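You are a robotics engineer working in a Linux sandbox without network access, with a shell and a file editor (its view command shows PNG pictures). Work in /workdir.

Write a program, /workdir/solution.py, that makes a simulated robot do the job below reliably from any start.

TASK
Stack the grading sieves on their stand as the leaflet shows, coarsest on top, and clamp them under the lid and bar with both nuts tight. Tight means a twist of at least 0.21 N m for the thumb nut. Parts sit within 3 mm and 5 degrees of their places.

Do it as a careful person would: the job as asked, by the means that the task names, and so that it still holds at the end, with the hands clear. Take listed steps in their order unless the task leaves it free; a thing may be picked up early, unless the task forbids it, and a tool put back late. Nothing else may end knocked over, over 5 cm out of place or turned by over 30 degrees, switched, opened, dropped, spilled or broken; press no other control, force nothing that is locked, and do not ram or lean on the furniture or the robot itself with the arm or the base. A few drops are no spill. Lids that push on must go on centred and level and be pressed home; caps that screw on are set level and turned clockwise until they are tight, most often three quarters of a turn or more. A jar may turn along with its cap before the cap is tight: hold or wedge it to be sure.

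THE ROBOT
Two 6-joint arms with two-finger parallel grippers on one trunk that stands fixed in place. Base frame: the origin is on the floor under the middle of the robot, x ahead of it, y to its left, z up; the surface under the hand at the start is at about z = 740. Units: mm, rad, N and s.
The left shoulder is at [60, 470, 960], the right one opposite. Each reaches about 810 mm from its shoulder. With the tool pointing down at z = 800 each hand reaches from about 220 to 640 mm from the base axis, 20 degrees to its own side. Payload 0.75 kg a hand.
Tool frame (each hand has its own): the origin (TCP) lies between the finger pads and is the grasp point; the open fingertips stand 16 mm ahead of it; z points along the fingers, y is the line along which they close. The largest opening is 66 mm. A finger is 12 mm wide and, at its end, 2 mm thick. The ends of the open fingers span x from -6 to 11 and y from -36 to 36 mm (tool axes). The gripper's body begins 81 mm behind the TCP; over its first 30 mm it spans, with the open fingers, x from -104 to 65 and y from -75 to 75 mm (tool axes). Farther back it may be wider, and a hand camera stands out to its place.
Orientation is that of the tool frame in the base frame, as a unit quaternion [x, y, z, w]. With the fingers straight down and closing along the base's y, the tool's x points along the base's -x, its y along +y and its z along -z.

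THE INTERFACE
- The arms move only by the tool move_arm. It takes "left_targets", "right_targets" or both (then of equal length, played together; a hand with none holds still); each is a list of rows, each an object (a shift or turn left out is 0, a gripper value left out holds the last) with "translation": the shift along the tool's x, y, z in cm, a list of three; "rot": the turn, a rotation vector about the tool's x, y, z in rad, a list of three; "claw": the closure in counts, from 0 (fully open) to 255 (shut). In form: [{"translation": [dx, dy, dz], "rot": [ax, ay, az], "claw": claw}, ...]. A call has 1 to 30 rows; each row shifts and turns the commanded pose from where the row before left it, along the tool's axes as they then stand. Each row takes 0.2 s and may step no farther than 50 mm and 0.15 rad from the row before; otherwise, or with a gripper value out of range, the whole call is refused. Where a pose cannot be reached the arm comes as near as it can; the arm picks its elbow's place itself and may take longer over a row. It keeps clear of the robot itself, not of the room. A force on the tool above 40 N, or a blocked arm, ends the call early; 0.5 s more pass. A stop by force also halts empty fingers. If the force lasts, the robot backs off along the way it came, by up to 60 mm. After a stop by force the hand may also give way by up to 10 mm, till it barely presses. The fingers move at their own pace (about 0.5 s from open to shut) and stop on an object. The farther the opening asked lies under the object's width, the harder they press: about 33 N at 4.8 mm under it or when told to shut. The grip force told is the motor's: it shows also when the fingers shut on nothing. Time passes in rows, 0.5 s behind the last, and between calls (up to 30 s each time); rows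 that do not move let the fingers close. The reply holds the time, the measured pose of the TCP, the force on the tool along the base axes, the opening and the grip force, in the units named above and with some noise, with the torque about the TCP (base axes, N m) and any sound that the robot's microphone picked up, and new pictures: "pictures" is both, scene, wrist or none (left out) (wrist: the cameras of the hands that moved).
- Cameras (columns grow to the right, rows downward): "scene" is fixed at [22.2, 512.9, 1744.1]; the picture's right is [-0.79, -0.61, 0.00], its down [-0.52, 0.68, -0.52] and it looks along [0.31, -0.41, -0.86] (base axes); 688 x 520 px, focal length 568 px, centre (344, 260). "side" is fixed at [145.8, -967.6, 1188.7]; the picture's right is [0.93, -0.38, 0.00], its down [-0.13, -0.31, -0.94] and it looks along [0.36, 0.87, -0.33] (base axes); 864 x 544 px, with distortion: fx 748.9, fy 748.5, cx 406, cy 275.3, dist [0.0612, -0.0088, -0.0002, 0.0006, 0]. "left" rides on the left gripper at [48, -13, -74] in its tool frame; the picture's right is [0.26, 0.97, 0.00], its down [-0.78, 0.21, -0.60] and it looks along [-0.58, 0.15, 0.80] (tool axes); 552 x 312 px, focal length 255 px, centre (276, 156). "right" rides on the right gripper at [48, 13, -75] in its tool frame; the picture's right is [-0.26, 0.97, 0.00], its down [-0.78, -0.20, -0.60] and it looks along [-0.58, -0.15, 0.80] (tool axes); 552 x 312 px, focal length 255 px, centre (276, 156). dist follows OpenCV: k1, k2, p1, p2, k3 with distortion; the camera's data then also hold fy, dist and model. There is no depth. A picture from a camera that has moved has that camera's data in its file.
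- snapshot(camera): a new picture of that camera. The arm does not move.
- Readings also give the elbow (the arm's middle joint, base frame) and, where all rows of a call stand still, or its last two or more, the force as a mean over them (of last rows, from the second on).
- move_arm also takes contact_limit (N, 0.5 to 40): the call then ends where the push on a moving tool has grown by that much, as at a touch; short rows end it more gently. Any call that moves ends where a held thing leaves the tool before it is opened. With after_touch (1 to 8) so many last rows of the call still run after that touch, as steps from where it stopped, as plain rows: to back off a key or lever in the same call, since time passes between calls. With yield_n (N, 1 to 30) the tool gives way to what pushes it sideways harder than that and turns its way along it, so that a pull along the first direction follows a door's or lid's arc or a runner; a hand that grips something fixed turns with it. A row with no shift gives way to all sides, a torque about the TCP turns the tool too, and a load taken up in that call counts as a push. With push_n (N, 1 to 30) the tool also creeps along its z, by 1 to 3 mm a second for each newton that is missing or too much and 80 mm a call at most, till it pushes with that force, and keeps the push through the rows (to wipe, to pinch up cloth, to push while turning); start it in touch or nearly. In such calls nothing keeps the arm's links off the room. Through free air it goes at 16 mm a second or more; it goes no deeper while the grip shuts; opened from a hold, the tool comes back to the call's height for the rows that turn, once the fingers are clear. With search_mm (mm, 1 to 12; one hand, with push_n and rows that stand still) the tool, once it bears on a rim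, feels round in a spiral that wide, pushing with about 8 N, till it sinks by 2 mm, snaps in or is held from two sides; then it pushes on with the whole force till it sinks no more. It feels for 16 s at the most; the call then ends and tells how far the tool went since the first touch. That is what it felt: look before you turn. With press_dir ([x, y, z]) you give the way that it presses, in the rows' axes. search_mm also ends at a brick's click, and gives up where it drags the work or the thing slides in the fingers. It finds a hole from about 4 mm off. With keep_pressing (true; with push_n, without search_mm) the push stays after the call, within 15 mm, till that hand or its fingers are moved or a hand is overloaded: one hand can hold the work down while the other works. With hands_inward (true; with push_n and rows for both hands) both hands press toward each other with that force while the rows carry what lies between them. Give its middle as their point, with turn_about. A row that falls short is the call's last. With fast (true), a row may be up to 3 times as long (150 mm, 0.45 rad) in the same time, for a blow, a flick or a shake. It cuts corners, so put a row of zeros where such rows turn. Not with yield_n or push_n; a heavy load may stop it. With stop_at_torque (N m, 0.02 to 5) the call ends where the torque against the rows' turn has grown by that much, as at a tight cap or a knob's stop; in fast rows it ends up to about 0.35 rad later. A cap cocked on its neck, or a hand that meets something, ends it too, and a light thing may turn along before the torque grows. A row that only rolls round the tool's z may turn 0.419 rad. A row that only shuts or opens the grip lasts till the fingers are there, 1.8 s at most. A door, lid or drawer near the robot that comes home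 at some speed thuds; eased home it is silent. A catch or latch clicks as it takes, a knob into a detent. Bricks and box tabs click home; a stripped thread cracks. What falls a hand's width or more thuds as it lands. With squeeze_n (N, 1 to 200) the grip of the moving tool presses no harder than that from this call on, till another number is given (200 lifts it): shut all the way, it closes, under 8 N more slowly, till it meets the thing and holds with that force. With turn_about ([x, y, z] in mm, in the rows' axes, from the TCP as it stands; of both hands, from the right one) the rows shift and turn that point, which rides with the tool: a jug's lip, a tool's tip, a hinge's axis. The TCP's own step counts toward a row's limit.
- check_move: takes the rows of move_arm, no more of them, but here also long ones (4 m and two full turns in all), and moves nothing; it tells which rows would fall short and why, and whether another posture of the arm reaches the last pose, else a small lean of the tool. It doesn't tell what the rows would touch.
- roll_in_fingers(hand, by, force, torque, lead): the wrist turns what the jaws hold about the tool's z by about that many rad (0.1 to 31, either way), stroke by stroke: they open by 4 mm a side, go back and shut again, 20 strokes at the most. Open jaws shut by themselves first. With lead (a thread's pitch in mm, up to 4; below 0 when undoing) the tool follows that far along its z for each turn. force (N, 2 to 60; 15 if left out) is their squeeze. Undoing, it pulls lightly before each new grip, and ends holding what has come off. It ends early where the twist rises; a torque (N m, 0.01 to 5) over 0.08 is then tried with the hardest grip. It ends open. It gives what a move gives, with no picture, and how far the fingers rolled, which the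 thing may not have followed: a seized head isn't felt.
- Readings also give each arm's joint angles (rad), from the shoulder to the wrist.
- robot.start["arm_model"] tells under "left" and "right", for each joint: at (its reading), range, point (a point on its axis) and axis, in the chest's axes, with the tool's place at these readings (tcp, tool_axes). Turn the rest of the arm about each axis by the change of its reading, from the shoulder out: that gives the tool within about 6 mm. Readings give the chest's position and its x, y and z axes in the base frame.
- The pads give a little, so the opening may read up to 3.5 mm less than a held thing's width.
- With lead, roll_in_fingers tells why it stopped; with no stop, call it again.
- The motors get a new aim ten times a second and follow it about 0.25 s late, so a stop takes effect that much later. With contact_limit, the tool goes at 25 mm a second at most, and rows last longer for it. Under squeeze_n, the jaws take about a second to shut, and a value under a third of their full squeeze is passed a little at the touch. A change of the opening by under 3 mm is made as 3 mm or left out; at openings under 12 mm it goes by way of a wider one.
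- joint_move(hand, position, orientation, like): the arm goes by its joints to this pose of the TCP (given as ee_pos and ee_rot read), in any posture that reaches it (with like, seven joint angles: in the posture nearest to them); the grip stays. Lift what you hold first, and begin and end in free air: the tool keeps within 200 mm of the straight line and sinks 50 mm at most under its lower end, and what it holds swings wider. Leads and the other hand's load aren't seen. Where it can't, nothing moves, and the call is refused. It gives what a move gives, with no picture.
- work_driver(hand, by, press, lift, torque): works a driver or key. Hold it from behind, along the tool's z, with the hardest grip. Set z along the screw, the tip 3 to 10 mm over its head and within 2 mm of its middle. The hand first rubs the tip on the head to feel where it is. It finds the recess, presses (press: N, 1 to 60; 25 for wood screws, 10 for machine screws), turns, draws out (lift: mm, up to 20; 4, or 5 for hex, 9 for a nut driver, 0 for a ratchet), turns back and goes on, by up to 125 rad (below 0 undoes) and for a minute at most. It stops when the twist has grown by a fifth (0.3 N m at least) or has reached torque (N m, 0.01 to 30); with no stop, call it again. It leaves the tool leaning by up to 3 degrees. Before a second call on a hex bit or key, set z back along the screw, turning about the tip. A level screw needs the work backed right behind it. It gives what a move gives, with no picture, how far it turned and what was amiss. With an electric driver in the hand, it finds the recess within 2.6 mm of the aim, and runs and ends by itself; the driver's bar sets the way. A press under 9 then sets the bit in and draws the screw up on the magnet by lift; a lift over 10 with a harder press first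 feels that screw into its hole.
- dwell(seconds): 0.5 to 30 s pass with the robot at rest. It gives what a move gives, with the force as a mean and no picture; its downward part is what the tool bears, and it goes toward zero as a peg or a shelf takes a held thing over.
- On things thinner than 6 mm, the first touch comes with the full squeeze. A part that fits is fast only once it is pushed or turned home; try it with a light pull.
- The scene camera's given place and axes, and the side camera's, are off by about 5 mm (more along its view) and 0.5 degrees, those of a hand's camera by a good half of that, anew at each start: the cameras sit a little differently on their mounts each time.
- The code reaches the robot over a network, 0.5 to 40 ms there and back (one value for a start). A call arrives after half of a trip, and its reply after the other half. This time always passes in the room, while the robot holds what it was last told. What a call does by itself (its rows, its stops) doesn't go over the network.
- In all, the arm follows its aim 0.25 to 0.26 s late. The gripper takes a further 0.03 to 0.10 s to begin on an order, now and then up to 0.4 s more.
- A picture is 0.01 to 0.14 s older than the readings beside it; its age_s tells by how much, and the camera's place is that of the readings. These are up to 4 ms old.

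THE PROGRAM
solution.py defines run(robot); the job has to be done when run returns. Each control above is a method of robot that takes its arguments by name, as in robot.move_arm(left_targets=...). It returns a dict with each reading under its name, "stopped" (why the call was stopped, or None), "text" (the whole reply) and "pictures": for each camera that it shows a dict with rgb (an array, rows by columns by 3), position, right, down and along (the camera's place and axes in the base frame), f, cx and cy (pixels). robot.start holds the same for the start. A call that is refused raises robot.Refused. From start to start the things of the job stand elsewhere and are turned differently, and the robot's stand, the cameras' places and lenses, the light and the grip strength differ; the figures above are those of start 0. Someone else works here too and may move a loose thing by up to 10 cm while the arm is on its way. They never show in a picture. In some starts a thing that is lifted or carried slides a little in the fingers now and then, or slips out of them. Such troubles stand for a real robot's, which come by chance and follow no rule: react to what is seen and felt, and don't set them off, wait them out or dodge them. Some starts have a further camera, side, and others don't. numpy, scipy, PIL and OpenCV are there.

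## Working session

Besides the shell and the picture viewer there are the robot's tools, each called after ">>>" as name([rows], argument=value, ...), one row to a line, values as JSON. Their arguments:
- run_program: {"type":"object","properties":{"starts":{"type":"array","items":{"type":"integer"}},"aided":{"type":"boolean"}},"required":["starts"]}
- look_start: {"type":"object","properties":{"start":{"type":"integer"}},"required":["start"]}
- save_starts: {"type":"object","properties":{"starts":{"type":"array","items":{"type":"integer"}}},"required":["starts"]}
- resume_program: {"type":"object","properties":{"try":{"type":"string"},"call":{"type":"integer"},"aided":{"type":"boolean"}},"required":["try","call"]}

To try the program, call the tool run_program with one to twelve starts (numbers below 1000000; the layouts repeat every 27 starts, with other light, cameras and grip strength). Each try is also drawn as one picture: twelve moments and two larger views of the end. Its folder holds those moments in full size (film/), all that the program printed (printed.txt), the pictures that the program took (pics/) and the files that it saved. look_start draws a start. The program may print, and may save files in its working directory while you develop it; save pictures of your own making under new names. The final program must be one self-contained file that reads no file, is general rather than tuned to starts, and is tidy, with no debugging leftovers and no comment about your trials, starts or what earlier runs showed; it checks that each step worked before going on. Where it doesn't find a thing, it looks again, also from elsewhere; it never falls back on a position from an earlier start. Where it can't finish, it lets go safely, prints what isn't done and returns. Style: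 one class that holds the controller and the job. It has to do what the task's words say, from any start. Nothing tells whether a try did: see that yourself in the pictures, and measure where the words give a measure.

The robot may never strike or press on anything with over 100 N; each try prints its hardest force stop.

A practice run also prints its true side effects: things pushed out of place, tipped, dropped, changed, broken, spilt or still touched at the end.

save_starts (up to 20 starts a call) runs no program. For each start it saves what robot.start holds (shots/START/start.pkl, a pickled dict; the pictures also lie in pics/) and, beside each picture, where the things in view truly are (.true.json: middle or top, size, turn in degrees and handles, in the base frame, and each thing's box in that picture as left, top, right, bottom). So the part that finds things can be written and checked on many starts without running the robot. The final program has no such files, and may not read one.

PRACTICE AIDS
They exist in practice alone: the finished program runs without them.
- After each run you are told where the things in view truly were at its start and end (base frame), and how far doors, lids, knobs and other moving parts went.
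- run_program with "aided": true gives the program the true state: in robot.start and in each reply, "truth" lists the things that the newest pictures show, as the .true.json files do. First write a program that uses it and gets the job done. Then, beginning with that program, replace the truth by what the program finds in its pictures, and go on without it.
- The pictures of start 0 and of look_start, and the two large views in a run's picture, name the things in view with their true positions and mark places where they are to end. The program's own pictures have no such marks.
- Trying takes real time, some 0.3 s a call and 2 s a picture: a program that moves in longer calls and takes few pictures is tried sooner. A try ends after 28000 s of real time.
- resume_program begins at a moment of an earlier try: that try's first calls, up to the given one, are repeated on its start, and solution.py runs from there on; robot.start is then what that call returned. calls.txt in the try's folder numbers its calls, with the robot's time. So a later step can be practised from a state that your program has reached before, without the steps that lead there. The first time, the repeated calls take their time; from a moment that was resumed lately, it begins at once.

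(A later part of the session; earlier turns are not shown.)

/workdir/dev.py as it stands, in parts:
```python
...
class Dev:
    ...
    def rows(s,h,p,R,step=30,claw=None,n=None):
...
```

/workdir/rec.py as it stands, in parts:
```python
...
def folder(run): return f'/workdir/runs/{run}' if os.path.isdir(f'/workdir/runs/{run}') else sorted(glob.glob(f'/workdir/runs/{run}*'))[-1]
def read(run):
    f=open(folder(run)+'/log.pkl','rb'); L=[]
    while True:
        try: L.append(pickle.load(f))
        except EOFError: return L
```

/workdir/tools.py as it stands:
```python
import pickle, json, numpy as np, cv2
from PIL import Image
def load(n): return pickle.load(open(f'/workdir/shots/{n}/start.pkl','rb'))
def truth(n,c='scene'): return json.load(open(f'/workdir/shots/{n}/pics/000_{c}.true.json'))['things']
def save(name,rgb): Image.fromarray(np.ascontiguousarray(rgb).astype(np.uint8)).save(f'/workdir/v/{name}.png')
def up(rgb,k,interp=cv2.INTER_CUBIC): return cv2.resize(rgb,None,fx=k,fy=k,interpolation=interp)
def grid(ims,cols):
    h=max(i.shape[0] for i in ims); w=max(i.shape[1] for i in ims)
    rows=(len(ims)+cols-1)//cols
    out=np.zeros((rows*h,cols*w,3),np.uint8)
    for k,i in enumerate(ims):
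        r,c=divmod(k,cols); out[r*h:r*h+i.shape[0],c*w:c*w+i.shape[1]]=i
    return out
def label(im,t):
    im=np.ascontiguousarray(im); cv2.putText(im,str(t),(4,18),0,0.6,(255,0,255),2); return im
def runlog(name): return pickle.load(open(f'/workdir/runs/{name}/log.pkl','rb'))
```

```bash
cd /workdir; cat rec.py off.py solution.py build.py
```

```text
"""development recorder: runs a copy of the job, pickles every call, traces methods, saves checkpoints"""
import pickle, shutil, importlib.util, time, traceback, glob, numpy as np, zlib, os
np.set_printoptions(suppress=True,precision=1,linewidth=220)
class Recorder:
    def __init__(s,robot,n=0):
        s.robot=robot; s.start=robot.start; s.Refused=robot.Refused; s.f=open('log.pkl','wb'); s.n=n; s.truth=[]; s.note=lambda *a:None; s.dump(('start',{},robot.start))
    def dump(s,x):
        pickle.dump(x,s.f); s.f.flush()
        if isinstance(x[2],dict) and x[2].get('truth'): s.truth=x[2]['truth']
    def __getattr__(s,name):
        def call(**kw):
            s.n+=1
            try: r=getattr(s.robot,name)(**kw)
            except s.Refused as e: s.dump((name,kw,str(e))); s.note('REFUSED',e); raise
            s.dump((name,kw,r))
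            if r.get('stopped'): s.note('STOPPED',r['stopped'])
            snd=[l for l in r.get('text','').split('\n') if 'sound' in l.lower() or 'heard' in l.lower()]
            if snd: s.note('SOUND',*snd)
            return r
        return call
def module(path):
    spec=importlib.util.spec_from_file_location('job',path); m=importlib.util.module_from_spec(spec); spec.loader.exec_module(m); return m
HALF=dict(sieve=14.5,pan=14.5,lid=12.5,bar=5,nut=8,stand=114.5,studs=114.5)
def versus(T,part,pose):
    c=pose.place+HALF[part.kind]*pose.axes[:,2]; T=[t for t in T if t['name'].split()[-1]==part.kind.replace('studs','stand')]
    if not T: return ''
    t=min(T,key=lambda t:np.linalg.norm(t['centre']-c)); return ' err%s T%s/%s'%(c-t['centre'],t.get('tilt'),t.get('yaw'))
def short(x):
    if isinstance(x,np.ndarray): return str(x) if x.shape==(3,) else ''
    if isinstance(x,(float,np.floating)): return '%.2f'%x
    if isinstance(x,(bool,np.bool_,int,str)): return str(x)
    if hasattr(x,'lean'): return 'plan(%s lean %.0f strain %.1f)'%(x.arm.name,np.degrees(x.lean),x.strain)
    return getattr(x,'name','')
TRACE='survey find take let_go set_down shift see_stand pull draw_stand nest slip_on feel sway mount tighten stroke recover attempt travel settle check_hold sight set_fingers locate see_support bring grasp set_aside misfit roll'.split()
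CHECK='survey shift pull draw_stand mount tighten bring'.split()
T0=time.time()
def instrument(m,job,R):
    out=open('trace.txt','w'); depth=[0]; quiet=[0]
    def note(*a): print('%4d %6.1f'%(R.n,job.now['t']),' '*depth[0],*a,file=out,flush=True)
    R.note=note; m.note=note
    def wrap(name,f):
        def g(self,*a,**k):
            args=' '.join(filter(None,map(short,a)))
            if name not in('sight','settle','set_fingers','travel','locate','check_hold','misfit','roll','stroke',"feel") and not quiet[0]: note(name,args)
            depth[0]+=1; quiet[0]+=name in('survey','locate'); n0=R.n
            try: r=f(self,*a,**k)
            except Exception as e:
                if not getattr(e,'seen',0): note('!!',name,repr(e)); e.seen=1
                raise
            finally: depth[0]-=1; quiet[0]-=name in('survey','locate')
            if not quiet[0]:
                if name=='sight':
                    note('sight',a[1].name,'NONE' if r is None else '%s d%s t%.1f y%.1f m%.2f s%.2f'%(r.place,r.place-a[2].place,np.degrees(m.tilt(r.axes)),np.degrees(m.heading(r.axes[:,0])),r.match,r.share)+versus(R.truth,a[1],r))
                    pickle.dump((R.n,a[1].name,a[1].kind,a[0].eye,a[0].axes,zlib.compress(a[0].free.tobytes()),(a[2].place,a[2].axes),r and (r.place,r.axes)),open('sights.pkl','ab'))
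                elif name=='settle':
                    tcp,tool=self.pose(a[0]); pt=a[5] if len(a)>5 else np.zeros(3); note('settle',r,R.n-n0,'miss',a[1]+a[2]@pt-tcp-tool@pt,np.degrees(m.to_vector(a[2]@tool.T)),'F',np.array(self.now[a[0].name+'_ft_force']))
                elif name=='travel': note('travel',a[0].name,self.pose(a[0])[0],'miss',m.forward(*a[:2])[0]-self.pose(a[0])[0])
                elif name=='check_hold': note('held',self.held.place,np.degrees(m.to_vector(self.held.axes@np.diag([-1,1,-1.]))),'w',self.opening(self.held.arm))
                elif name=="feel": note("feel",a[1],self.held_pose().place-self.seat(self.held.part),'F',np.array(self.now[a[0].name+'_ft_force']))
                elif name=='misfit': note('misfit',a[0].name,'%.1f'%r[0],r[1])
                elif name=='roll' and a[1]>0: note('roll',r,'q%.2f'%self.reading(a[0])[5],'M',self.now[a[0].name+'_moment'],'w',self.opening(a[0]))
                elif name in('set_fingers','locate','stroke'): note(name,args,'->',short(r))
            if name in CHECK:
                pickle.dump({k:v for k,v in vars(self).items() if k not in('robot','now')},open('state_%d.pkl'%R.n,'wb')); note('checkpoint',name,'real %.0f'%(time.time()-T0))
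            return r
        return g
    for name in TRACE:
        if hasattr(m.SieveStacker,name): setattr(m.SieveStacker,name,wrap(name,getattr(m.SieveStacker,name)))
def run(robot,do=None,resume=None):
    shutil.copy('/workdir/job.py','job.py'); t=time.time(); c=time.process_time(); m=module('job.py'); R=Recorder(robot,resume[1] if resume else 0)
    if resume:
        job=m.SieveStacker.__new__(m.SieveStacker); job.__dict__.update(pickle.load(open(folder(resume[0])+'/state_%d.pkl'%resume[1],'rb'))); job.robot,job.now=R,R.start
    else: job=m.SieveStacker(R)
    instrument(m,job,R)
    try: do(job,m) if do else job.work()
    except Exception: print(traceback.format_exc()[-700:])
    print('real %.0f s cpu %.0f s'%(time.time()-t,time.process_time()-c))
def folder(run): return f'/workdir/runs/{run}' if os.path.isdir(f'/workdir/runs/{run}') else sorted(glob.glob(f'/workdir/runs/{run}*'))[-1]
def read(run):
    f=open(folder(run)+'/log.pkl','rb'); L=[]
    while True:
        try: L.append(pickle.load(f))
        except EOFError: return L
"offline: load a checkpoint"
from vt import *
import pickle,glob
def state(run,n,L=None):
    L=L or rec.read(run); fs=sorted(int(f.split('_')[-1][:-4]) for f in glob.glob(rec.folder(run)+'/state_*.pkl')); k=max(f for f in fs if f<=n)
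    j=SieveStacker.__new__(SieveStacker); j.__dict__.update(pickle.load(open(rec.folder(run)+'/state_%d.pkl'%k,'rb')))
    f=int(open(rec.folder(run)+'/trace.txt').readline().split()[0]); i=n-f
    while not isinstance(L[i][2],dict) or 'left_width' not in L[i][2]: i-=1
    j.now=L[i][2]; j.robot=None; return j
import sys; sys.path.insert(0,'/workdir')
import rec
def run(robot): rec.run(robot)
import glob
open('/workdir/job.py','w').write(''.join(open(f).read() for f in sorted(glob.glob('/workdir/src/*.py'))))
```

```bash
cd /workdir && cat t5.py | head -40; python t5.py | cut -c1-260 | head -40; ls runs | tr '\n' ' '; df -h /workdir | tail -1; nproc; free -m
```

```text
from dev import *
from tools import *
def allthings(n):
    T={}
    for c in ['scene','side','left','right']:
        for t in truth(n,c): T[(t['name'],tuple(t['centre']))]=t
    return list(T.values())
if __name__=='__main__':
  for n in range(27):
    T=allthings(n); st=[t for t in T if t['name']=='sieve stand'][0]; B=sorted([t for t in T if t['name']=='parts board'],key=lambda t:-t['centre'][1]); lf=([t for t in T if t['name']=='leaflet']+[dict(centre=[0,0])])[0]
    c=np.array(st['centre'][:2]); a=np.radians(st['yaw']); u=np.array([np.cos(a),np.sin(a)])*72
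    dl=[np.linalg.norm(c+k*u-SH['left'][:2]) for k in (1,-1)]; dr=[np.linalg.norm(c+k*u-SH['right'][:2]) for k in (1,-1)]
    gap=[(t['name'].split()[-1],*[int(v) for v in t['centre'][:2]]) for t in T if t['name'] not in('parts board','sieve stand','leaflet') and t['foot_top_z'][0]<746]
    print(n,c.astype(int),int(st['yaw']),'L',np.int32(dl),'R',np.int32(dr),[(*map(int,b['centre'][:2]),) for b in B],np.int32(lf['centre'][:2]),*gap,len(T))
0 [564  32] -87 L [719 619] R [665 761] [(502, 327), (494, -302)] [0 0] ('sieve', 403, -69) ('nut', 443, 108) ('nut', 428, 38) 14
1 [552  23] -80 L [723 609] R [657 740] [(452, 342), (466, -277)] [0 0] ('sieve', 327, 103) ('sieve', 401, -32) ('nut', 293, -26) 14
2 [516  18] -90 L [694 593] R [617 722] [(458, 309), (460, -296)] [0 0] ('pan', 351, -121) ('sieve', 630, 417) ('nut', 374, 58) ('nut', 357, 7) 14
3 [446 -24] -167 L [600 660] R [533 649] [(391, 321), (416, -282)] [696  18] ('sieve', 397, -451) ('lid', 591, -374) ('nut', 346, 106) ('nut', 524, 99) 15
4 [481  27] -8 L [669 556] R [692 615] [(447, -258)] [0 0] ('lid', 639, -334) ('nut', 315, 86) 13
5 [551  49] 1 L [702 594] R [766 666] [(509, -288)] [0 0] ('sieve', 694, 419) ('sieve', 362, 72) ('nut', 327, 203) ('nut', 341, 423) 13
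6 [544  45] -89 L [694 598] R [657 759] [(460, 330), (448, -268)] [746  18] ('pan', 338, 64) ('sieve', 403, 482) ('sieve', 606, 491) ('nut', 277, 182) ('nut', 440, -28) 15
7 [647 113] -98 L [718 661] R [771 885] [(561, -186)] [0 0] ('pan', 446, -11) ('sieve', 451, 580) ('sieve', 429, 251) ('lid', 736, -293) ('nut', 392, 159) ('nut', 525, 116) 13
8 [505  -8] -91 L [706 603] R [590 695] [(466, 318), (466, -282)] [751  11] ('pan', 352, -41) ('sieve', 404, 472) ('sieve', 649, 368) ('nut', 392, 78) 15
9 [518 236] 67 L [514 524] R [912 770] [(455, -62)] [0 0] ('sieve', 594, 719) ('sieve', 328, 258) ('lid', 633, -172) 13
10 [484  23] -133 L [624 615] R [578 722] [(464, 330), (446, -283)] [746  18] ('sieve', 507, 487) ('nut', 298, 39) ('nut', 288, 254) 15
11 [557 110] -79 L [668 563] R [721 810] [(504, -197)] [0 0] ('sieve', 395, 112) 13
12 [523 103] -17 L [658 524] R [766 712] [(466, 368), (459, -230)] [750  77] ('pan', 326, 25) ('lid', 645, -324) ('nut', 291, 432) ('nut', 347, 136) 15
13 [482  40] -90 L [655 553] R [608 718] [(456, 334), (454, -275)] [0 0] ('sieve', 339, 94) ('nut', 344, -67) 14
14 [583 140] -99 L [650 593] R [743 865] [(496, -138)] [0 0] ('lid', 676, -220) ('nut', 448, 159) ('nut', 352, 195) 13
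15 [510 100] -21 L [651 514] R [750 708] [(442, -167)] [0 0] ('sieve', 590, 610) ('nut', 348, 202) 13
16 [527 204] -115 L [548 536] R [749 891] [(462, -113)] [0 0] ('pan', 349, 181) ('sieve', 416, -266) ('nut', 381, 274) 13
17 [517  30] -173 L [591 682] R [624 733] [(458, -229)] [0 0] ('pan', 330, -12) ('nut', 269, 153) ('nut', 329, 167) 13
18 [544 173] 3 L [628 510] R [852 760] [(506, 497), (497, -154)] [0 0] ('pan', 370, 66) ('sieve', 618, 666) ('nut', 366, 262) ('nut', 389, 202) 14
19 [536  28] -34 L [720 578] R [704 680] [(507, -274)] [0 0] ('lid', 667, -420) ('nut', 366, 79) 13
20 [519  -6] -80 L [722 602] R [613 696] [(438, 340), (449, -297)] [0 0] ('sieve', 352, -30) ('nut', 397, 98) 14
21 [538   1] -85 L [725 616] R [627 719] [(446, 344), (458, -305)] [749 -26] ('pan', 359, -64) ('nut', 363, 48) 15
22 [537  14] -106 L [696 629] R [617 743] [(440, 339), (448, -305)] [0 0] ('pan', 355, -64) ('sieve', 393, 494) ('lid', 582, -467) ('nut', 390, 26) 14
23 [519  13] -85 L [704 594] R [620 716] [(460, 335), (461, -307)] [746  18] ('sieve', 638, 449) ('sieve', 342, 1) ('sieve', 368, 156) ('nut', 518, 162) 15
24 [533 202] -87 L [585 508] R [766 879] [(456, 542), (453, -125)] [754 200] ('sieve', 346, 208) ('nut', 476, 345) 15
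25 [540  53] -154 L [611 667] R [643 777] [(508, -266)] [0 0] ('sieve', 696, 456) ('nut', 314, 362) ('nut', 379, 89) 13
26 [522   9] -89 L [706 603] R [616 718] [(457, -289)] [0 0] ('nut', 324, 80) 13
003_start0 004_start9 005_start9 006_start16 007_start9 008_start9 009_start9 010_start9 011_start9 012_start0 013_start0 014_start27 014_start28 014_start29 014_start30 014_start31 014_start32 014_start33 014_start34 014_start35 014_start36 014_start37 014_start39 015_start0 016_start0 017_start0 018_start0 019_start0 020_start0 021_start1 021_start10 021_start11 021_start2 021_start3 021_start4 021_start5 021_start6 021_start7 021_start8 /dev/vda        252G  4.8G   77G   6% /
2
               total        used        free      shared  buff/cache   available
Mem:            3984         365        3201          13         645        3619
Swap:              0           0           0
```

```bash
cd /workdir && cat vt.py t10.py t12.py t25.py t26.py sv.py tr.sh t21.py
```

```text
"vision test bench"
import rec, tools, time, sys
from tools import save, grid, label, up
exec(open('/workdir/build.py').read()); exec(compile(open('/workdir/job.py').read(),'/workdir/job.py','exec')); np.set_printoptions(suppress=True,precision=1,linewidth=200)
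V=lambda start: SieveStacker(SimpleNamespace(start=start))
COL=np.array([[40,90,60],[220,180,130],[128,128,128],[150,60,200],[40,80,230],[0,220,0],[240,220,0],[255,130,0],[230,0,0]],'u1')
def views_of(run):
    L=rec.read(run); v=V(L[0][2]); out=[]
    for n,k,r in L:
        if 'left_width' in r: v.now=r
        for c in r['pictures']:
            if c!='side': w=v.develop(r,c); w.name=c; out.append(w)
    T={(t['name'],tuple(t['centre'])):t for n,k,r in L for t in r.get('truth',[])}
    return v,out,list(T.values())
def overlay(v,view,part,pose,im,k,col=(255,0,255)):
    for t,o in outlines(part,pose.axes.T@(view.eye-pose.place)):
        for u in (v.project(view,o[:,0]@pose.axes.T+pose.place)[0]+.5)*k-.5:
            if abs(u).max()<5000: cv2.circle(im,tuple(int(round(a)) for a in u),0 if k<2 else 1,col,-1)
HALF=dict(sieve=14.5,pan=14.5,lid=12.5,bar=5,nut=8,stand=114.5)
def error(T,part):
    if part.place is None: return None
    c=part.place+HALF[part.kind]*(part.axes[:,2] if part.kind!='stand' else UP)
    T=[t for t in T if t['name'].split()[-1]==part.kind]
    if not T: return None
    t=min(T,key=lambda t:apart(t['centre'],c)); return c-t['centre'],t
def roomimage(v):
    r=v.room; im=np.zeros(r.inside.shape+(3,),'u1'); im[r.inside>0]=(40,90,60); im[r.on_board>0]=(220,180,130); im[r.taken]//=2; im[...,2]=np.where(r.height>0,(r.height-740).clip(0,255),im[...,2]); im[r.walls<0]=(90,0,0)
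    cells=np.dstack([GRID_X,GRID_Y])
    for p in v.things(): im[prism_gap(cells,footprint(p))[...,0]<0]=COL[LABELS.index(p.name)] if p.kind=='sieve' else (255,255,255) if p.kind!='nut' else (255,0,255)
    return im[::-1,::-1]
from vt import *
ims=[]
for s in sys.argv[1:]:
    t0=time.process_time(); v,W,T=views_of(s); H=[w for w in W if w.arm][2:]
    v.understand(H,[w for w in W if not w.arm][-1:])
    print(s,'n',[sum(x.view.arm is a for x in v.sightings) for a in v.arms],'miss',np.percentile([x.miss for x in v.sightings],[50,90,100]),'cpu %.1f'%(time.process_time()-t0))
    print('   ',*[p.name[:3]+(str(np.round(error(T,p)[0]).astype(int)) if error(T,p) else ' NONE') for p in [v.stand]+v.parts])
    ims.append(label(roomimage(v).copy(),s))
save('a',grid(ims,3))
# offline: survey state -> stand plan and transfer plans
from vt import *
import pickle, os
ims=[]
for s in sys.argv[1:]:
    f=f'/workdir/v/state_{s}.pkl'
    v=V(tools.load(0)); v.__dict__.update(pickle.load(open(f,'rb')))
    t0=time.process_time(); im=roomimage(v).copy()
    px=lambda p:(int(im.shape[1]-1-(p[1]+800)/3),int(im.shape[0]-1-(p[0]-150)/3))
    try:
        P=v.plan_pulls()
        print(s[-2:],'stand',v.stand.place[:2],round(heading(v.stand.axes[:,0])/DEG),'->',P[-1].places[-1][:2],round(P[-1].yaws[-1]/DEG),[(p.arm.name[0],round(p.skew/DEG),round(apart(p.path[0],p.path[-1]))) for p in P],'reach',[round(apart(P[-1].places[-1],a.shoulder)) for a in v.arms],'cpu %.1f'%(time.process_time()-t0))
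        for p in P:
            cv2.polylines(im,[np.int32([px(q) for q in p.path])],False,(255,0,0),1)
            cv2.polylines(im,[np.int32([px(q) for q in p.places[-1]+np.array([[1,1,0],[1,-1,0],[-1,-1,0],[-1,1,0]])*BASE@turn(2,p.yaws[-1]).T])],True,(0,255,255),1)
        v.stand.place=P[-1].places[-1]+TABLE*UP; v.stand.axes=turn(2,P[-1].yaws[-1]); out=[]
        for p in v.parts: p.place=None
        for p,z in ((v.layers[0],760),(v.layers[6],892),(v.layers[7],916),(v.layers[8],941)):
            for a in v.arms:
                r=min(((v.best_grip(a,p,v.stand.place*[1,1,0]+z*UP,v.stand.axes,l*DEG,35)[0]+2*abs(l*DEG),l) for l in LEANS)); out.append('%s %s %.1f/%d'%(p.name,a.name[0],*r))
        print('     ',*out,sep=' | ')
    except RuntimeError as e: print(s,e)
    ims.append(label(im[60:,120:-120].copy(),s))
save('a',grid(ims,4))
from off import *
ims=[]
for s in (1,2,4,5,6,7,8,10,11):
    j=state('021_start%d'%s,50); ims.append(label(up(roomimage(j).copy(),1),str(s)))
save('a',grid(ims,3))
import rec,numpy as np,sys,job
L=rec.read(sys.argv[1]); a=sys.argv[2]
for n in range(int(sys.argv[3]),int(sys.argv[4])):
    nm,k,r=L[n]; T=[(t['centre'],t['tilt']) for t in r.get('truth',[]) if 'nut' in t['name'] and t['centre'][2]>900]; S=[(t['centre'][:2],t['yaw'],t['tilt']) for t in r.get('truth',[]) if 'stand' in t['name']]
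    rows=k.get(a+'_targets',[{}]); what='claw%d'%rows[0]['claw'] if 'claw' in rows[0] else 'TURN' if 'stop_at_torque' in k else 'look' if 'pictures' in k else 'back' if len(rows)>8 else 'move'
    if what not in('look',): print(n,what,r[a+'_ee_pos'],np.round(np.array(r[a+'_joint angles'])[[1,3,4,5]],3).tolist(),r[a+'_ft_force'],*T,*S)
"show sights: python sv.py run zoom half call[:name] ...   cyan = guess, magenta = result"
from vt import *
import pickle, zlib
def sights(run):
    f=open(rec.folder(run)+'/sights.pkl','rb'); S=[]
    while True:
        try: S.append(pickle.load(f))
        except EOFError: return S
def first_call(run): return int(open(rec.folder(run)+'/trace.txt').readline().split()[0])
def kindpart(name,kind): return SimpleNamespace(name=name,kind=kind)
def rebuild(run,L,s,v=None):
    n,name,kind,eye,axes,free,guess,res=s
    i=n-first_call(run)
    while not L[i][2].get('pictures'): i-=1
    cam=min(L[i][2]['pictures'],key=lambda c:np.linalg.norm(L[i][2]['pictures'][c]['position']-eye))
    if v is None:
        v=V(L[0][2] if 'left' in L[0][2]['pictures'] and 'right' in L[0][2]['pictures'] else tools.load(0))
    if 'left_width' in L[i][2]: v.now=L[i][2]
    w=v.develop(L[i][2],cam); w.eye,w.axes=eye,axes; w.free=np.frombuffer(zlib.decompress(free),'u1').reshape(w.free.shape); w.truth=L[i][2].get('truth',[]); w.raw=L[i][2]['pictures'][cam]['rgb']
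    return v,w
def show(v,w,part,poses,k,half,text='',gain=1.0):
    im=np.clip(up(w.raw,k)*gain,0,255).astype('u1'); c,_=cv2.findContours(up(w.free,k,cv2.INTER_NEAREST),cv2.RETR_LIST,cv2.CHAIN_APPROX_NONE); cv2.drawContours(im,c,-1,(255,255,0),1)
    for p,col in zip(poses,[(0,255,255),(255,0,255),(0,255,0)]):
        if p is not None: overlay(v,w,part,SimpleNamespace(place=p[0],axes=p[1]),im,k,col)
    if half:
        u=v.project(w,poses[0][0]+8*UP)[0]; u=np.clip(u,half,np.array([552,312])-half).astype(int); im=im[(u[1]-half)*k:(u[1]+half)*k,(u[0]-half)*k:(u[0]+half)*k]
    return label(im.copy(),text)
if __name__=='__main__':
    run,k,half=sys.argv[1],int(sys.argv[2]),int(sys.argv[3]); L=rec.read(run); S=sights(run); ims=[]
    import os
    for a in sys.argv[4:]:
        n,_,name=a.partition(':')
        for s in [s for s in S if s[0]==int(n) and name in s[1]][-1:]:
            if 1:
                v,w=rebuild(run,L,s); ims.append(show(v,w,kindpart(*s[1:3]),s[6:8],k,half,f'{n} {s[1]}',float(os.environ.get('GAIN',1))))
    save('a',grid(ims,max(1,min(len(ims),(1700 if half else 2300)//ims[0].shape[1]))))
#!/bin/bash
# tr.sh run [from [to [exclude-regex]]]
d=/workdir/runs/$1; [ -d $d ] || d=$(ls -d /workdir/runs/$1* | tail -1); f=$d/trace.txt
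awk -v a=${2:-0} -v b=${3:-99999} '$1>=a && $1<=b {$2=""; print}' $f | grep -v -E "${4:-checkpoint|set_fingers|travel}" | sed 's/\[ /[/g; s/ \]/]/g' | cut -c1-150
from vt import *
import sv
run=sys.argv[1]; L=rec.read(run); f=sv.first_call(run); ims=[]
print(f,len(L))
for n in map(int,sys.argv[2:]):
    r=L[n-f][2]
    for c in r['pictures']:
        ims.append(label(up(r['pictures'][c]['rgb'],2).copy(),f'{n} {c}'))
save('a',grid(ims,2))
```

View /workdir/start0/pics/000_scene.png

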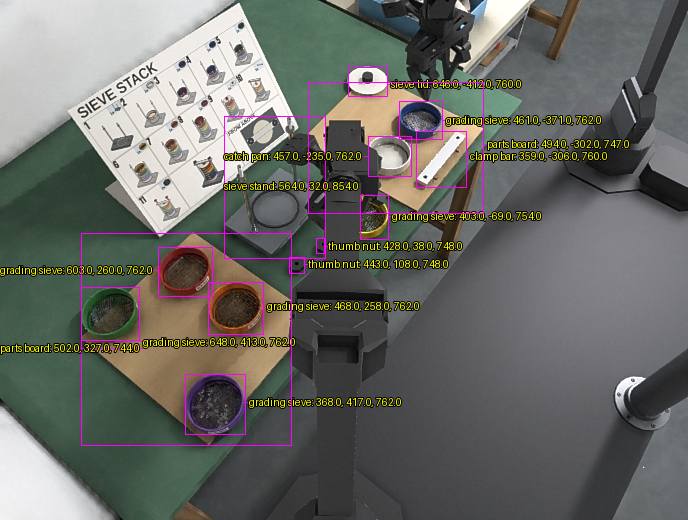

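```bash
cd /workdir && python t25.py && ls runs/021_start5 | head -30; cat runs/021_start5/printed.txt | cut -c1-200
```

```text
__pycache__
calls.txt
film
film.png
job.py
log.pkl
pics
printed.txt
sights.pkl
solution.py
state_122.pkl
state_140.pkl
state_157.pkl
state_174.pkl
state_191.pkl
state_194.pkl
state_218.pkl
state_228.pkl
state_249.pkl
state_257.pkl
state_280.pkl
state_292.pkl
state_318.pkl
state_329.pkl
state_351.pkl
state_359.pkl
state_380.pkl
state_388.pkl
state_408.pkl
state_448.pkl
Setback: the bar is not at its place
Setback: the bar is not at its place
Setback: the bar is not at its place
Setback: the bar is not at its place
Not done: the second nut is not in place; the second nut is not tight
real 1701 s cpu 67 s
```

View /workdir/v/a.png

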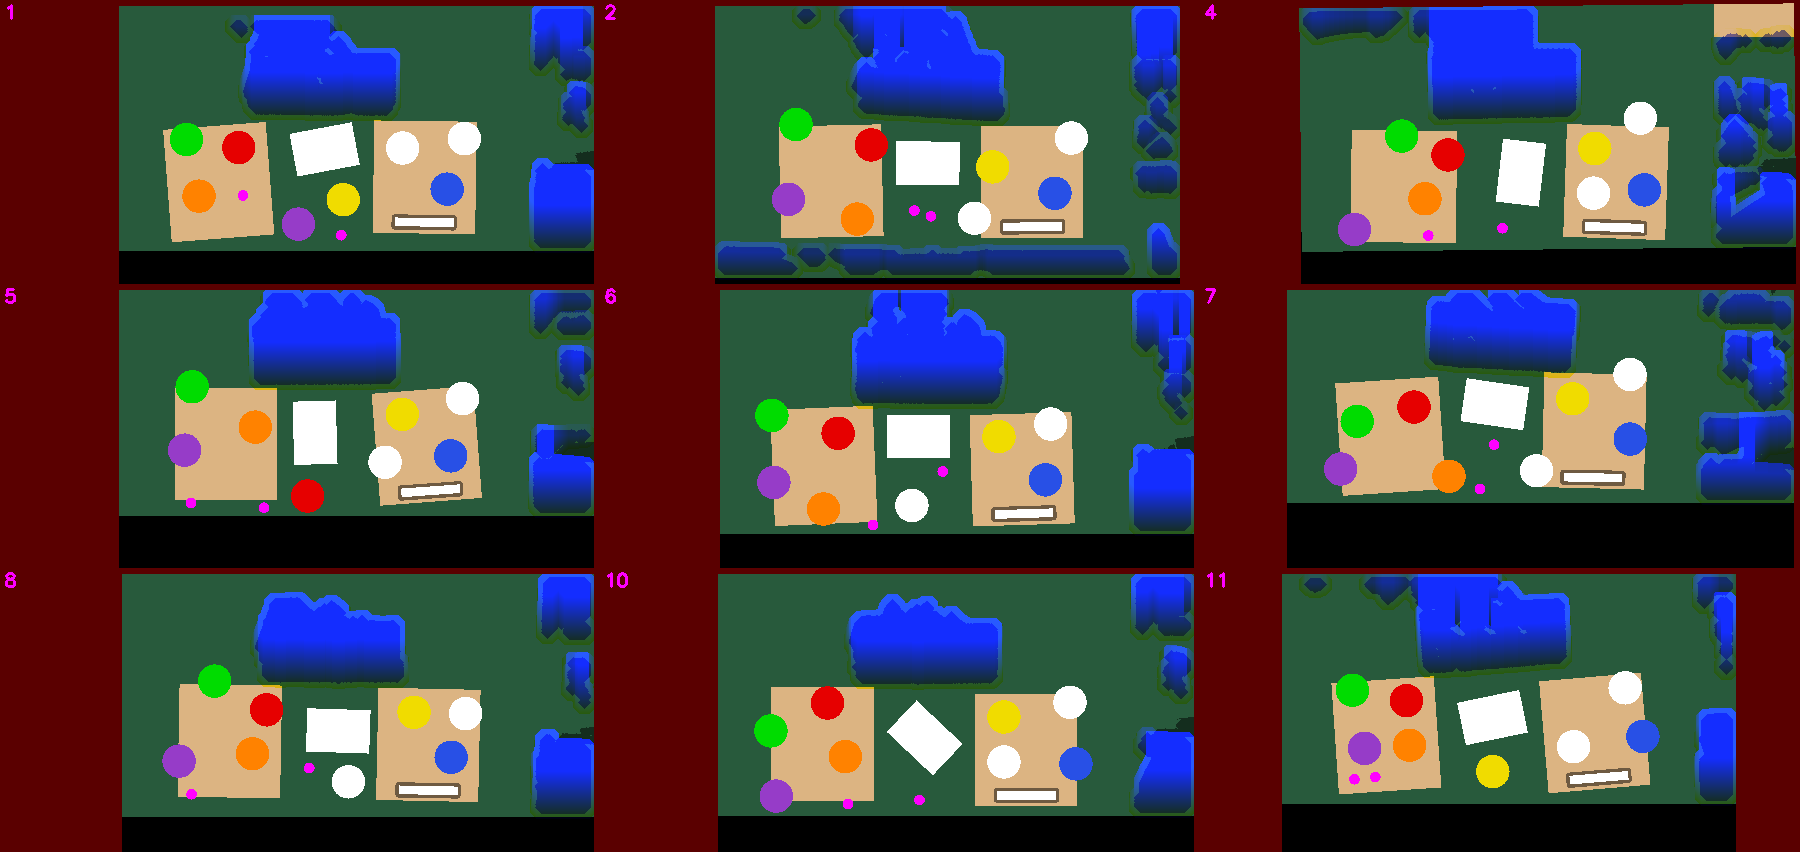

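```bash
cd /workdir && cat rel.py; cat > t27.py <<'E'
"offsets of the stack from the stand's axis (truth) after each mount"
import rec,sys,numpy as np,glob
for run in sys.argv[1:]:
    L=rec.read(run); tr=open(rec.folder(run)+'/trace.txt').read().split('\n'); f=int(tr[0].split()[0])
    ends=[int(l.split()[0]) for l in tr if 'checkpoint mount' in l or 'checkpoint tighten' in l]+[f+len(L)-1]
    print(run)
    for n in ends:
        for i in range(n-f,0,-1):
            T=L[i][2].get('truth') if isinstance(L[i][2],dict) else None
            if T and any('stand' in t['name'] for t in T): break
        s=[t for t in T if 'stand' in t['name']][0]; c=np.array(s['centre'])
        S=sorted([t for t in T if np.hypot(*(np.array(t['centre'])-c)[:2])<20 and t is not s],key=lambda t:t['centre'][2])
        print(' ',n,s['centre'][:2],s['yaw'],*['%d:%d,%d'%(t['centre'][2],*(np.array(t['centre'])-c)[:2]) for t in S])
E
python t27.py 021_start5 021_start8 021_start10 021_start4
```

```text
"relative errors support vs held part, attempts per mount"
import re,sys,glob,numpy as np
np.set_printoptions(suppress=True,precision=1)
def vec(l,key): 
    m=re.search(key+r'\[([^\]]*)\]',l); return np.array(m.group(1).split(),float) if m else None
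for d in sorted(glob.glob(f'/workdir/runs/{sys.argv[1]}*')):
    rows=[]; cur=None
    for l in open(d+'/trace.txt'):
        w=l.split()[2:]
        if not w: continue
        if w[0]=='see_support': cur=dict(name=w[1],arm=re.search(r'plan\((\w).* lean (\S+)',l).groups(),sup=None,held=None,n=0,ph=0,go=0,call=l.split()[0]); rows.append(cur)
        if cur is None: continue
        if w[0]=='take': cur['ph']=1
        if w[0] in('nest','slip_on'): cur['ph']=2; cur['go']+=1
        if w[0]=='sight' and w[1]!='studs' and vec(l,'err') is not None:
            if cur['ph']==0: cur['sup']=vec(l,'err')
            if cur['ph']==2 and cur['held'] is None: cur['held']=vec(l,'err')
        if w[0]=='settle' and cur['ph']==2: cur['n']+=1
        if w[0]=='tighten': cur=None
    print(d.split('/')[-1])
    for r in rows:
        if r['held'] is not None and r['sup'] is not None and (len(sys.argv)<3 or re.search(sys.argv[2],r['name'])): print('  ',r['call'],r['name'],*r['arm'],'rel',r['sup']-r['held'],'tries',r['n'],'rounds',r['go'])
021_start5
  228 [397.0, 18.0] 80.0 774:0,0
  257 [397.0, 18.0] 80.0 774:0,0 796:0,0
  292 [397.0, 18.0] 80.0 774:0,0 796:1,0 818:1,0
  329 [397.0, 18.0] 80.0 774:0,0 796:1,0 818:1,-1 840:1,-1
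  359 [397.0, 18.0] 80.0 774:0,0 796:1,0 818:1,0 840:1,0 862:2,0
  388 [397.0, 18.0] 80.0 774:0,0 796:1,0 818:1,0 840:1,-1 862:1,0 884:2,-1
  448 [397.0, 18.0] 80.0 774:0,0 796:0,-1 818:1,-1 840:1,-2 862:1,-2 884:2,-2 906:2,-3
  486 [397.0, 18.0] 80.0 774:0,0 796:-1,-1 818:0,-1 840:0,-1 862:-1,-2 884:0,-2 906:-1,-2 927:-2,-2
  515 [397.0, 18.0] 80.0 774:0,0 796:-1,-1 818:0,-1 840:0,-1 862:-1,-1 884:0,-2 906:-1,-2 927:-1,-2 946:-1,-1
  542 [397.0, 18.0] 81.0 774:1,0 796:0,0 818:0,-1 840:1,-1 862:0,-1 884:1,-1 906:0,-1 927:-1,-1 946:-1,0
  606 [409.0, 23.0] 73.0 774:0,-1 796:0,-1 818:-1,-1 840:-1,-2 862:-1,-2 884:-2,-2 906:-2,-1 927:-3,-1 946:0,-1
  624 [409.0, 23.0] 73.0 774:0,-1 796:0,-1 818:-1,-1 840:-1,-2 862:-1,-2 884:-2,-2 906:-2,-1 927:-3,-1 946:0,-1
021_start8
  142 [401.0, -4.0] -75.0 774:1,0
  173 [401.0, -4.0] -75.0 774:1,0 796:2,0
  208 [401.0, -4.0] -75.0 774:1,0 796:2,0 818:2,-1
  239 [401.0, -4.0] -75.0 774:1,0 796:1,0 818:2,0 840:2,0
  276 [401.0, -4.0] -75.0 774:1,0 796:2,0 818:2,0 840:3,1 862:3,1
  317 [401.0, -4.0] -75.0 774:1,0 796:2,0 818:2,0 840:2,1 862:2,2 884:2,2
  343 [401.0, -4.0] -75.0 774:1,0 796:2,0 818:2,0 840:2,1 862:2,2 884:2,2 906:2,2
  392 [401.0, -4.0] -75.0 774:1,0 796:2,0 818:1,0 840:1,1 862:0,0 884:0,1 906:-1,1 927:-1,0
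  424 [401.0, -4.0] -75.0 774:1,1 796:1,1 818:1,1 840:1,2 862:1,2 884:1,3 906:1,3 927:0,4 946:1,1
  444 [401.0, -4.0] -75.0 774:1,1 796:1,1 818:1,1 840:1,2 862:1,2 884:1,3 906:1,3 927:0,4 946:1,1
021_start10
  223 [401.0, 27.0] -118.0 774:0,0
  253 [401.0, 27.0] -118.0 774:0,-1 796:0,-1
  282 [401.0, 27.0] -118.0 774:0,0 796:1,0 818:1,1
  316 [401.0, 27.0] -118.0 774:0,0 796:1,0 818:1,0 840:1,0
  357 [401.0, 27.0] -118.0 774:0,0 796:1,0 818:1,0 840:1,-1 862:2,-1
  387 [401.0, 27.0] -118.0 774:0,0 796:1,0 818:1,-1 840:1,-1 862:2,-1 884:2,-2
  415 [401.0, 27.0] -118.0 774:0,0 796:1,0 818:1,-1 840:1,-1 862:2,-1 884:2,-2 906:2,-1
  488 [401.0, 27.0] -118.0 774:0,0 796:-1,1 818:-1,1 840:-1,0 862:-1,0 884:-1,0 906:0,0 927:0,-1
  518 [401.0, 27.0] -118.0 774:0,0 796:-1,0 818:-2,0 840:-2,0 862:-3,0 884:-3,0 906:-3,1 927:-3,1 946:0,1
  662 [394.0, 27.0] -122.0 774:0,0 796:-1,0 818:-1,0 840:-2,0 862:-2,1 884:-3,1 906:-3,1 927:-3,1 946:0,1
  1042 [395.0, 27.0] -122.0 774:-1,1 796:0,0 818:-1,0 840:-1,0 862:-1,0 884:0,-1 906:0,-1 927:1,-1 946:-1,-1
021_start4
  206 [398.0, 102.0] 29.0
```

```bash
cd /workdir && cat > t28.py <<'E'
"truth of lid, bar, stand per call"
import rec,sys,numpy as np
run,a,b=sys.argv[1],int(sys.argv[2]),int(sys.argv[3]); names=sys.argv[4].split(','); L=rec.read(run); f=int(open(rec.folder(run)+'/trace.txt').readline().split()[0])
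for n in range(a,b):
    nm,k,r=L[n-f]
    if not isinstance(r,dict): continue
    arm='left' if 'left_targets' in k or k.get('hand')=='left' else 'right'; rows=k.get(arm+'_targets',[{}])
    what='claw%d'%rows[0]['claw'] if 'claw' in rows[0] else 'feel' if 'search_mm' in k else 'TURN' if 'stop_at_torque' in k else 'look' if 'pictures' in k else nm[:4]
    T=['%s%s/%s/%s'%(x[:3],np.int32(t['centre']),t.get('yaw'),t.get('tilt')) for x in names for t in r.get('truth',[]) if x in t['name'] and (t['centre'][2]>850)]
    print(n,what,arm[0],np.int32(r[arm+'_ee_pos']),'F',np.int32(r[arm+'_ft_force']),*T)
E
python t28.py 021_start8 412 425 lid,bar,stand;  python t28.py 021_start10 507 519 lid,bar,stand; ./tr.sh 021_start8 415 440
```

```text
412 look r [ 321  -29 1006] F [ -7 -10  -4] lid[400  -4 927]/-9.0/0 bar[321 -27 998]/-75.0/1 sta[401  -4 854]/-75.0/0
413 move r [ 404   -8 1000] F [-12 -13  -7] lid[400  -4 927]/-9.0/0 bar[404  -5 992]/-75.0/1 sta[401  -4 854]/-75.0/0
414 move r [403  -8 985] F [14 17  1] lid[400  -4 927]/-9.0/0 bar[403  -5 977]/-75.0/1 sta[401  -4 854]/-75.0/0
415 look r [403  -7 985] F [15 16  2] lid[400  -4 927]/-9.0/0 bar[403  -5 977]/-75.0/1 sta[401  -4 854]/-75.0/0
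416 move r [403  -8 987] F [ 8 10 -2] lid[400  -4 927]/-9.0/0 bar[403  -5 978]/-75.0/1 sta[401  -4 854]/-75.0/0
417 move r [402  -9 991] F [ 6  8 -3] lid[400  -4 927]/-9.0/0 bar[402  -6 982]/-75.0/1 sta[401  -4 854]/-75.0/0
418 move r [402  -7 991] F [15 17  3] lid[400  -4 927]/-9.0/0 bar[402  -4 982]/-75.0/0 sta[401  -4 854]/-75.0/0
419 move r [401  -8 988] F [16 17  3] lid[400  -4 927]/-9.0/0 bar[401  -5 980]/-75.0/0 sta[401  -4 854]/-75.0/0
420 feel r [402  -5 954] F [-14 -18   9] lid[402   1 927]/-9.0/0 bar[402  -3 946]/-75.0/2 sta[402  -4 854]/-75.0/0
421 look r [402  -5 954] F [-14 -18   9] lid[402   1 927]/-9.0/0 bar[402  -3 946]/-75.0/2 sta[401  -4 854]/-75.0/0
422 claw61 r [402  -6 954] F [-5 -5 -1] lid[401   0 927]/-9.0/0 bar[402  -3 946]/-75.0/0 sta[401  -4 854]/-75.0/0
423 move r [406  -5 992] F [-5 -4 -4] lid[401   0 927]/-9.0/0 bar[402  -3 946]/-75.0/0 sta[401  -4 854]/-75.0/0
424 look r [406  -5 992] F [ 0  1 -2] lid[401   0 927]/-9.0/0 bar[402  -3 946]/-75.0/0 sta[401  -4 854]/-75.0/0
507 look r [ 327   58 1005] F [11 21  3] lid[401  26 927]/-96.0/0 bar[323  66 996]/-118.0/1 sta[401  27 854]/-118.0/0
508 move r [ 405   16 1003] F [-12 -16  -7] lid[401  26 927]/-96.0/0 bar[402  23 994]/-119.0/1 sta[401  27 854]/-118.0/0
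509 move r [402  17 985] F [15 19  2] lid[401  26 927]/-96.0/0 bar[400  24 976]/-118.0/1 sta[401  27 854]/-118.0/0
510 look r [402  17 985] F [14 19  3] lid[401  26 927]/-96.0/0 bar[400  24 976]/-118.0/1 sta[401  27 854]/-118.0/0
511 move r [402  17 989] F [15 19  3] lid[401  26 927]/-96.0/0 bar[399  24 980]/-119.0/1 sta[401  27 854]/-118.0/0
512 move r [401  17 989] F [ 5  6 -2] lid[401  26 927]/-96.0/0 bar[399  24 981]/-118.0/1 sta[401  27 854]/-118.0/0
513 move r [401  17 990] F [13 17  1] lid[401  26 927]/-96.0/0 bar[399  24 981]/-118.0/0 sta[401  27 854]/-118.0/0
514 feel r [403  20 955] F [0 0 0] lid[402  28 927]/-96.0/0 bar[401  28 947]/-118.0/1 sta[401  27 854]/-118.0/0
515 look r [403  20 955] F [0 0 1] lid[402  28 927]/-96.0/0 bar[401  28 947]/-118.0/1 sta[401  27 854]/-118.0/0
516 claw61 r [402  22 957] F [1 1 1] lid[398  28 927]/-95.0/0 bar[401  28 946]/-118.0/0 sta[401  27 854]/-118.0/0
517 move r [ 398   17 1000] F [ 0  1 -5] lid[398  28 927]/-95.0/0 bar[401  28 946]/-118.0/0 sta[401  27 854]/-118.0/0
518 look r [ 398   17 1001] F [ 0  0 -5] lid[398  28 927]/-95.0/0 bar[401  28 946]/-118.0/0 sta[401  27 854]/-118.0/0
415  sight bar [410. -10.9 967.8] d[0. 0. -0.1] t0.7 y103.9 m0.66 s0.25 err[7. -5.9 -4.2] T1/-75.0
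415  sight bar [410. -11.3 967.8] d[0.1 -0.4 -0.1] t0.8 y104.0 m0.63 s0.25 err[7.1 -6.3 -4.2] T1/-75.0
415  held [3.8 0.1 16.3] [0.2 18.9 0.8] w 25.2
419  settle True 4 miss [0.2 -0. 0.6] [-0.1 -0.3 0.] F [16.4 17.7 3.2]
420  feel 4 [0.7 2.2 -1.6] F [-14.7 -18.7 9.3]
421  sight bar [409.7 -8.6 937.2] d[-0.1 -0.2 -0.5] t1.8 y103.9 m0.46 s0.18 err[7.6 -5.8 -3.8] T2/-75.0
421  sight bar [409.7 -7.9 937.6] d[-0.1 0.5 -0.1] t1.1 y104.0 m0.54 s0.21 err[7.6 -4.9 -3.4] T2/-75.0
421  held [3.4 0.1 16.6] [-0. 20.3 0.5] w 25.2
421  misfit bar -0.8 [-0.8 -0.5 0.]
421  let_go
424  sight bar [409. -7.4 937.1] d[-0.7 0.5 -0.5] t0.0 y104.2 m0.78 s0.47 err[7. -4.4 -3.9] T0/-75.0
424  sight bar [409.3 -8.9 936.9] d[-0.4 -1. -0.7] t0.8 y104.2 m0.77 s0.46 err[7.4 -5.9 -4.1] T0/-75.0
424  misfit bar -2.7 [0. -0. 0.]
424  mount first nut
424  see_support first nut plan(left lean 42 strain 3.3)
430  sight bar NONE
430  !! see_support RuntimeError('the bar is not at its place')
430  recover
431  mount first nut
431  see_support first nut plan(left lean 42 strain 3.3)
434  sight bar NONE
434  !! see_support RuntimeError('the bar is not at its place')
434  recover
435  mount first nut
435  see_support first nut plan(left lean 42 strain 3.3)
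438  sight bar NONE
438  !! see_support RuntimeError('the bar is not at its place')
438  recover
439  mount first nut
439  see_support first nut plan(left lean 42 strain 3.3)
```

```bash
cd /workdir && python sv.py 021_start8 2 0 430:bar 424:bar && cp v/a.png v/b.png && ./tr.sh 021_start5 515 542 | cut -c1-130 && ./tr.sh 021_start5 604 612 && python sv.py 021_start5 2 0 519:bar 521:bar 522:bar 610:bar 611:bar 612:bar 613:bar; python - <<'E'
import cv2,numpy as np
a,b=cv2.imread('/workdir/v/a.png'),cv2.imread('/workdir/v/b.png'); w=min(a.shape[1],b.shape[1]); cv2.imwrite('/workdir/v/a.png',cv2.resize(np.vstack([b[:,:w],a[:,:w]]),None,fx=.8,fy=.8,interpolation=cv2.INTER_AREA))
E
```

```text
515  sight bar [399.8 21.8 939.] d[-0.7 0.7 -2.] t0.0 y80.4 m0.88 s0.54 err[3.8 4.8 -2.] T0/-100.0
515  sight bar [399.6 21.1 938.9] d[-0.9 -0. -2.2] t1.1 y80.5 m0.86 s0.52 err[3.6 4. -2.1] T0/-100.0
515  misfit bar -2.0 [0. -0. 0.]
515  mount first nut
515  see_support first nut plan(left lean 0 strain 0.2)
521  sight bar [399.4 21.7 941.7] d[-2.3 -1.1 -0.] t0.0 y80.0 m0.59 s0.25 err[3.4 4.7 0.7] T0/-100.0
521  take first nut plan(left lean 0 strain 0.2)
524  sight first nut [343. 426.8 743.4] d[-0.2 1.4 3.4] t0.0 y-45.0 m0.69 s0.69 err[1.9 3.8 2.4] T10/-170.0
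524  sight first nut [344.1 427.8 745.1] d[0.9 2.4 2.6] t8.7 y-45.2 m0.84 s0.84 err[1.9 4.4 4.] T10/-170.0
526  sight first nut [342.8 427.9 744.3] d[-1.3 0.2 4.3] t0.1 y-44.9 m0.65 s0.65 err[1.8 4.9 3.3] T10/-170.0
526  sight first nut [344.3 428.5 744.3] d[0.2 0.7 -0.8] t8.9 y-45.3 m0.83 s0.83 err[2.1 5.2 3.2] T10/-170.0
526  grasp first nut plan(left lean 0 strain 0.2) 45
527  settle True 1 miss [0.3 1.6 0.6] [-0.1 -0.1 0.3] F [1.4 -1.3 4.5]
529  settle True 1 miss [-0.5 -0.6 -0.] [-0.1 -0.3 -0.4] F [-5. 0.7 2.4]
532  sight first nut [346. 430.6 788.2] d[-0.4 1.9 -1.9] t10.1 y-45.1 m0.89 s0.61 err[2.7 4.1 1.] T10/-164.0
532  held [1.6 0.9 21.3] [-1.7 0.1 0.4] w 29.9
532  bring first nut
534  sight first nut [326.6 106.6 993.9] d[-0. 0. 0.] t0.2 y-54.7 m0.73 s0.51 err[3.6 4.6 0.9] T3/-174.0
534  sight first nut [326.5 106.9 994.1] d[-0.1 0.2 0.2] t0.9 y-54.7 m0.81 s0.57 err[3.5 4.7 1.1] T3/-174.0
534  held [1.6 0.9 21.2] [-1.7 0.2 0.4] w 29.9
536  slip_on first nut
537  sight first nut [411.7 93.1 975.3] d[-0. -0. 0.] t0.4 y-55.0 m0.75 s0.52 err[3.7 5.1 0.3] T3/-174.0
537  sight first nut [411.8 93.3 975.2] d[0.1 0.2 -0.1] t1.0 y-55.0 m0.92 s0.61 err[3.8 5.2 0.2] T3/-174.0
537  held [1.6 1.1 21.3] [-2.2 0.6 0.4] w 29.9
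537  settle True 0 miss [-0.3 -0.3 -1.5] [-1. -0.1 0.2] F [11.9 -12.2 3.9]
538  feel 2.5 [1.6 1.4 -0.5] F [1.8 -3.8 7.]
539  sight first nut [413.4 93.7 958.2] d[-0. -0.3 0.] t1.7 y-55.6 m0.70 s0.48 err[4.2 4.8 0.2] T0/-175.0
539  sight first nut [413.2 94.5 958.4] d[-0.3 0.5 0.2] t2.2 y-55.6 m0.78 s0.53 err[4. 5.2 0.4] T0/-175.0
539  held [1.4 0.9 21.3] [-2.3 0.8 0.4] w 29.9
539  misfit first nut -0.0 [-0.3 0.1 0.]
539  let_go
542  sight first nut [413.1 94.4 960.] d[-0.3 0.6 1.8] t0.1 y-55.6 m0.93 s0.93 err[4.1 5.4 2.] T0/-175.0
542  sight first nut [413.1 94.9 960.2] d[-0.3 1.2 2.] t2.1 y-55.6 m0.94 s0.94 err[4.1 5.6 2.2] T0/-175.0
542  misfit first nut 1.3 [0. -0. 0.]
542  tighten first nut
604  roll True q2.77 M [0.14, 0.25, -0.01] w 55.4
605  sight first nut [434.3 91.8 951.3] d[0.2 -0. -0.2] t0.1 y-55.6 m0.62 s0.61 err[4.3 0.8 0.3] T0/154.0
605  stroke left first nut 0.80 0.05 -> True
606  mount second nut
606  see_support second nut plan(left lean 30 strain 2.8)
610  sight bar NONE
610  !! see_support RuntimeError('the bar is not at its place')
610  recover
611  mount second nut
611  see_support second nut plan(left lean 30 strain 2.8)
```

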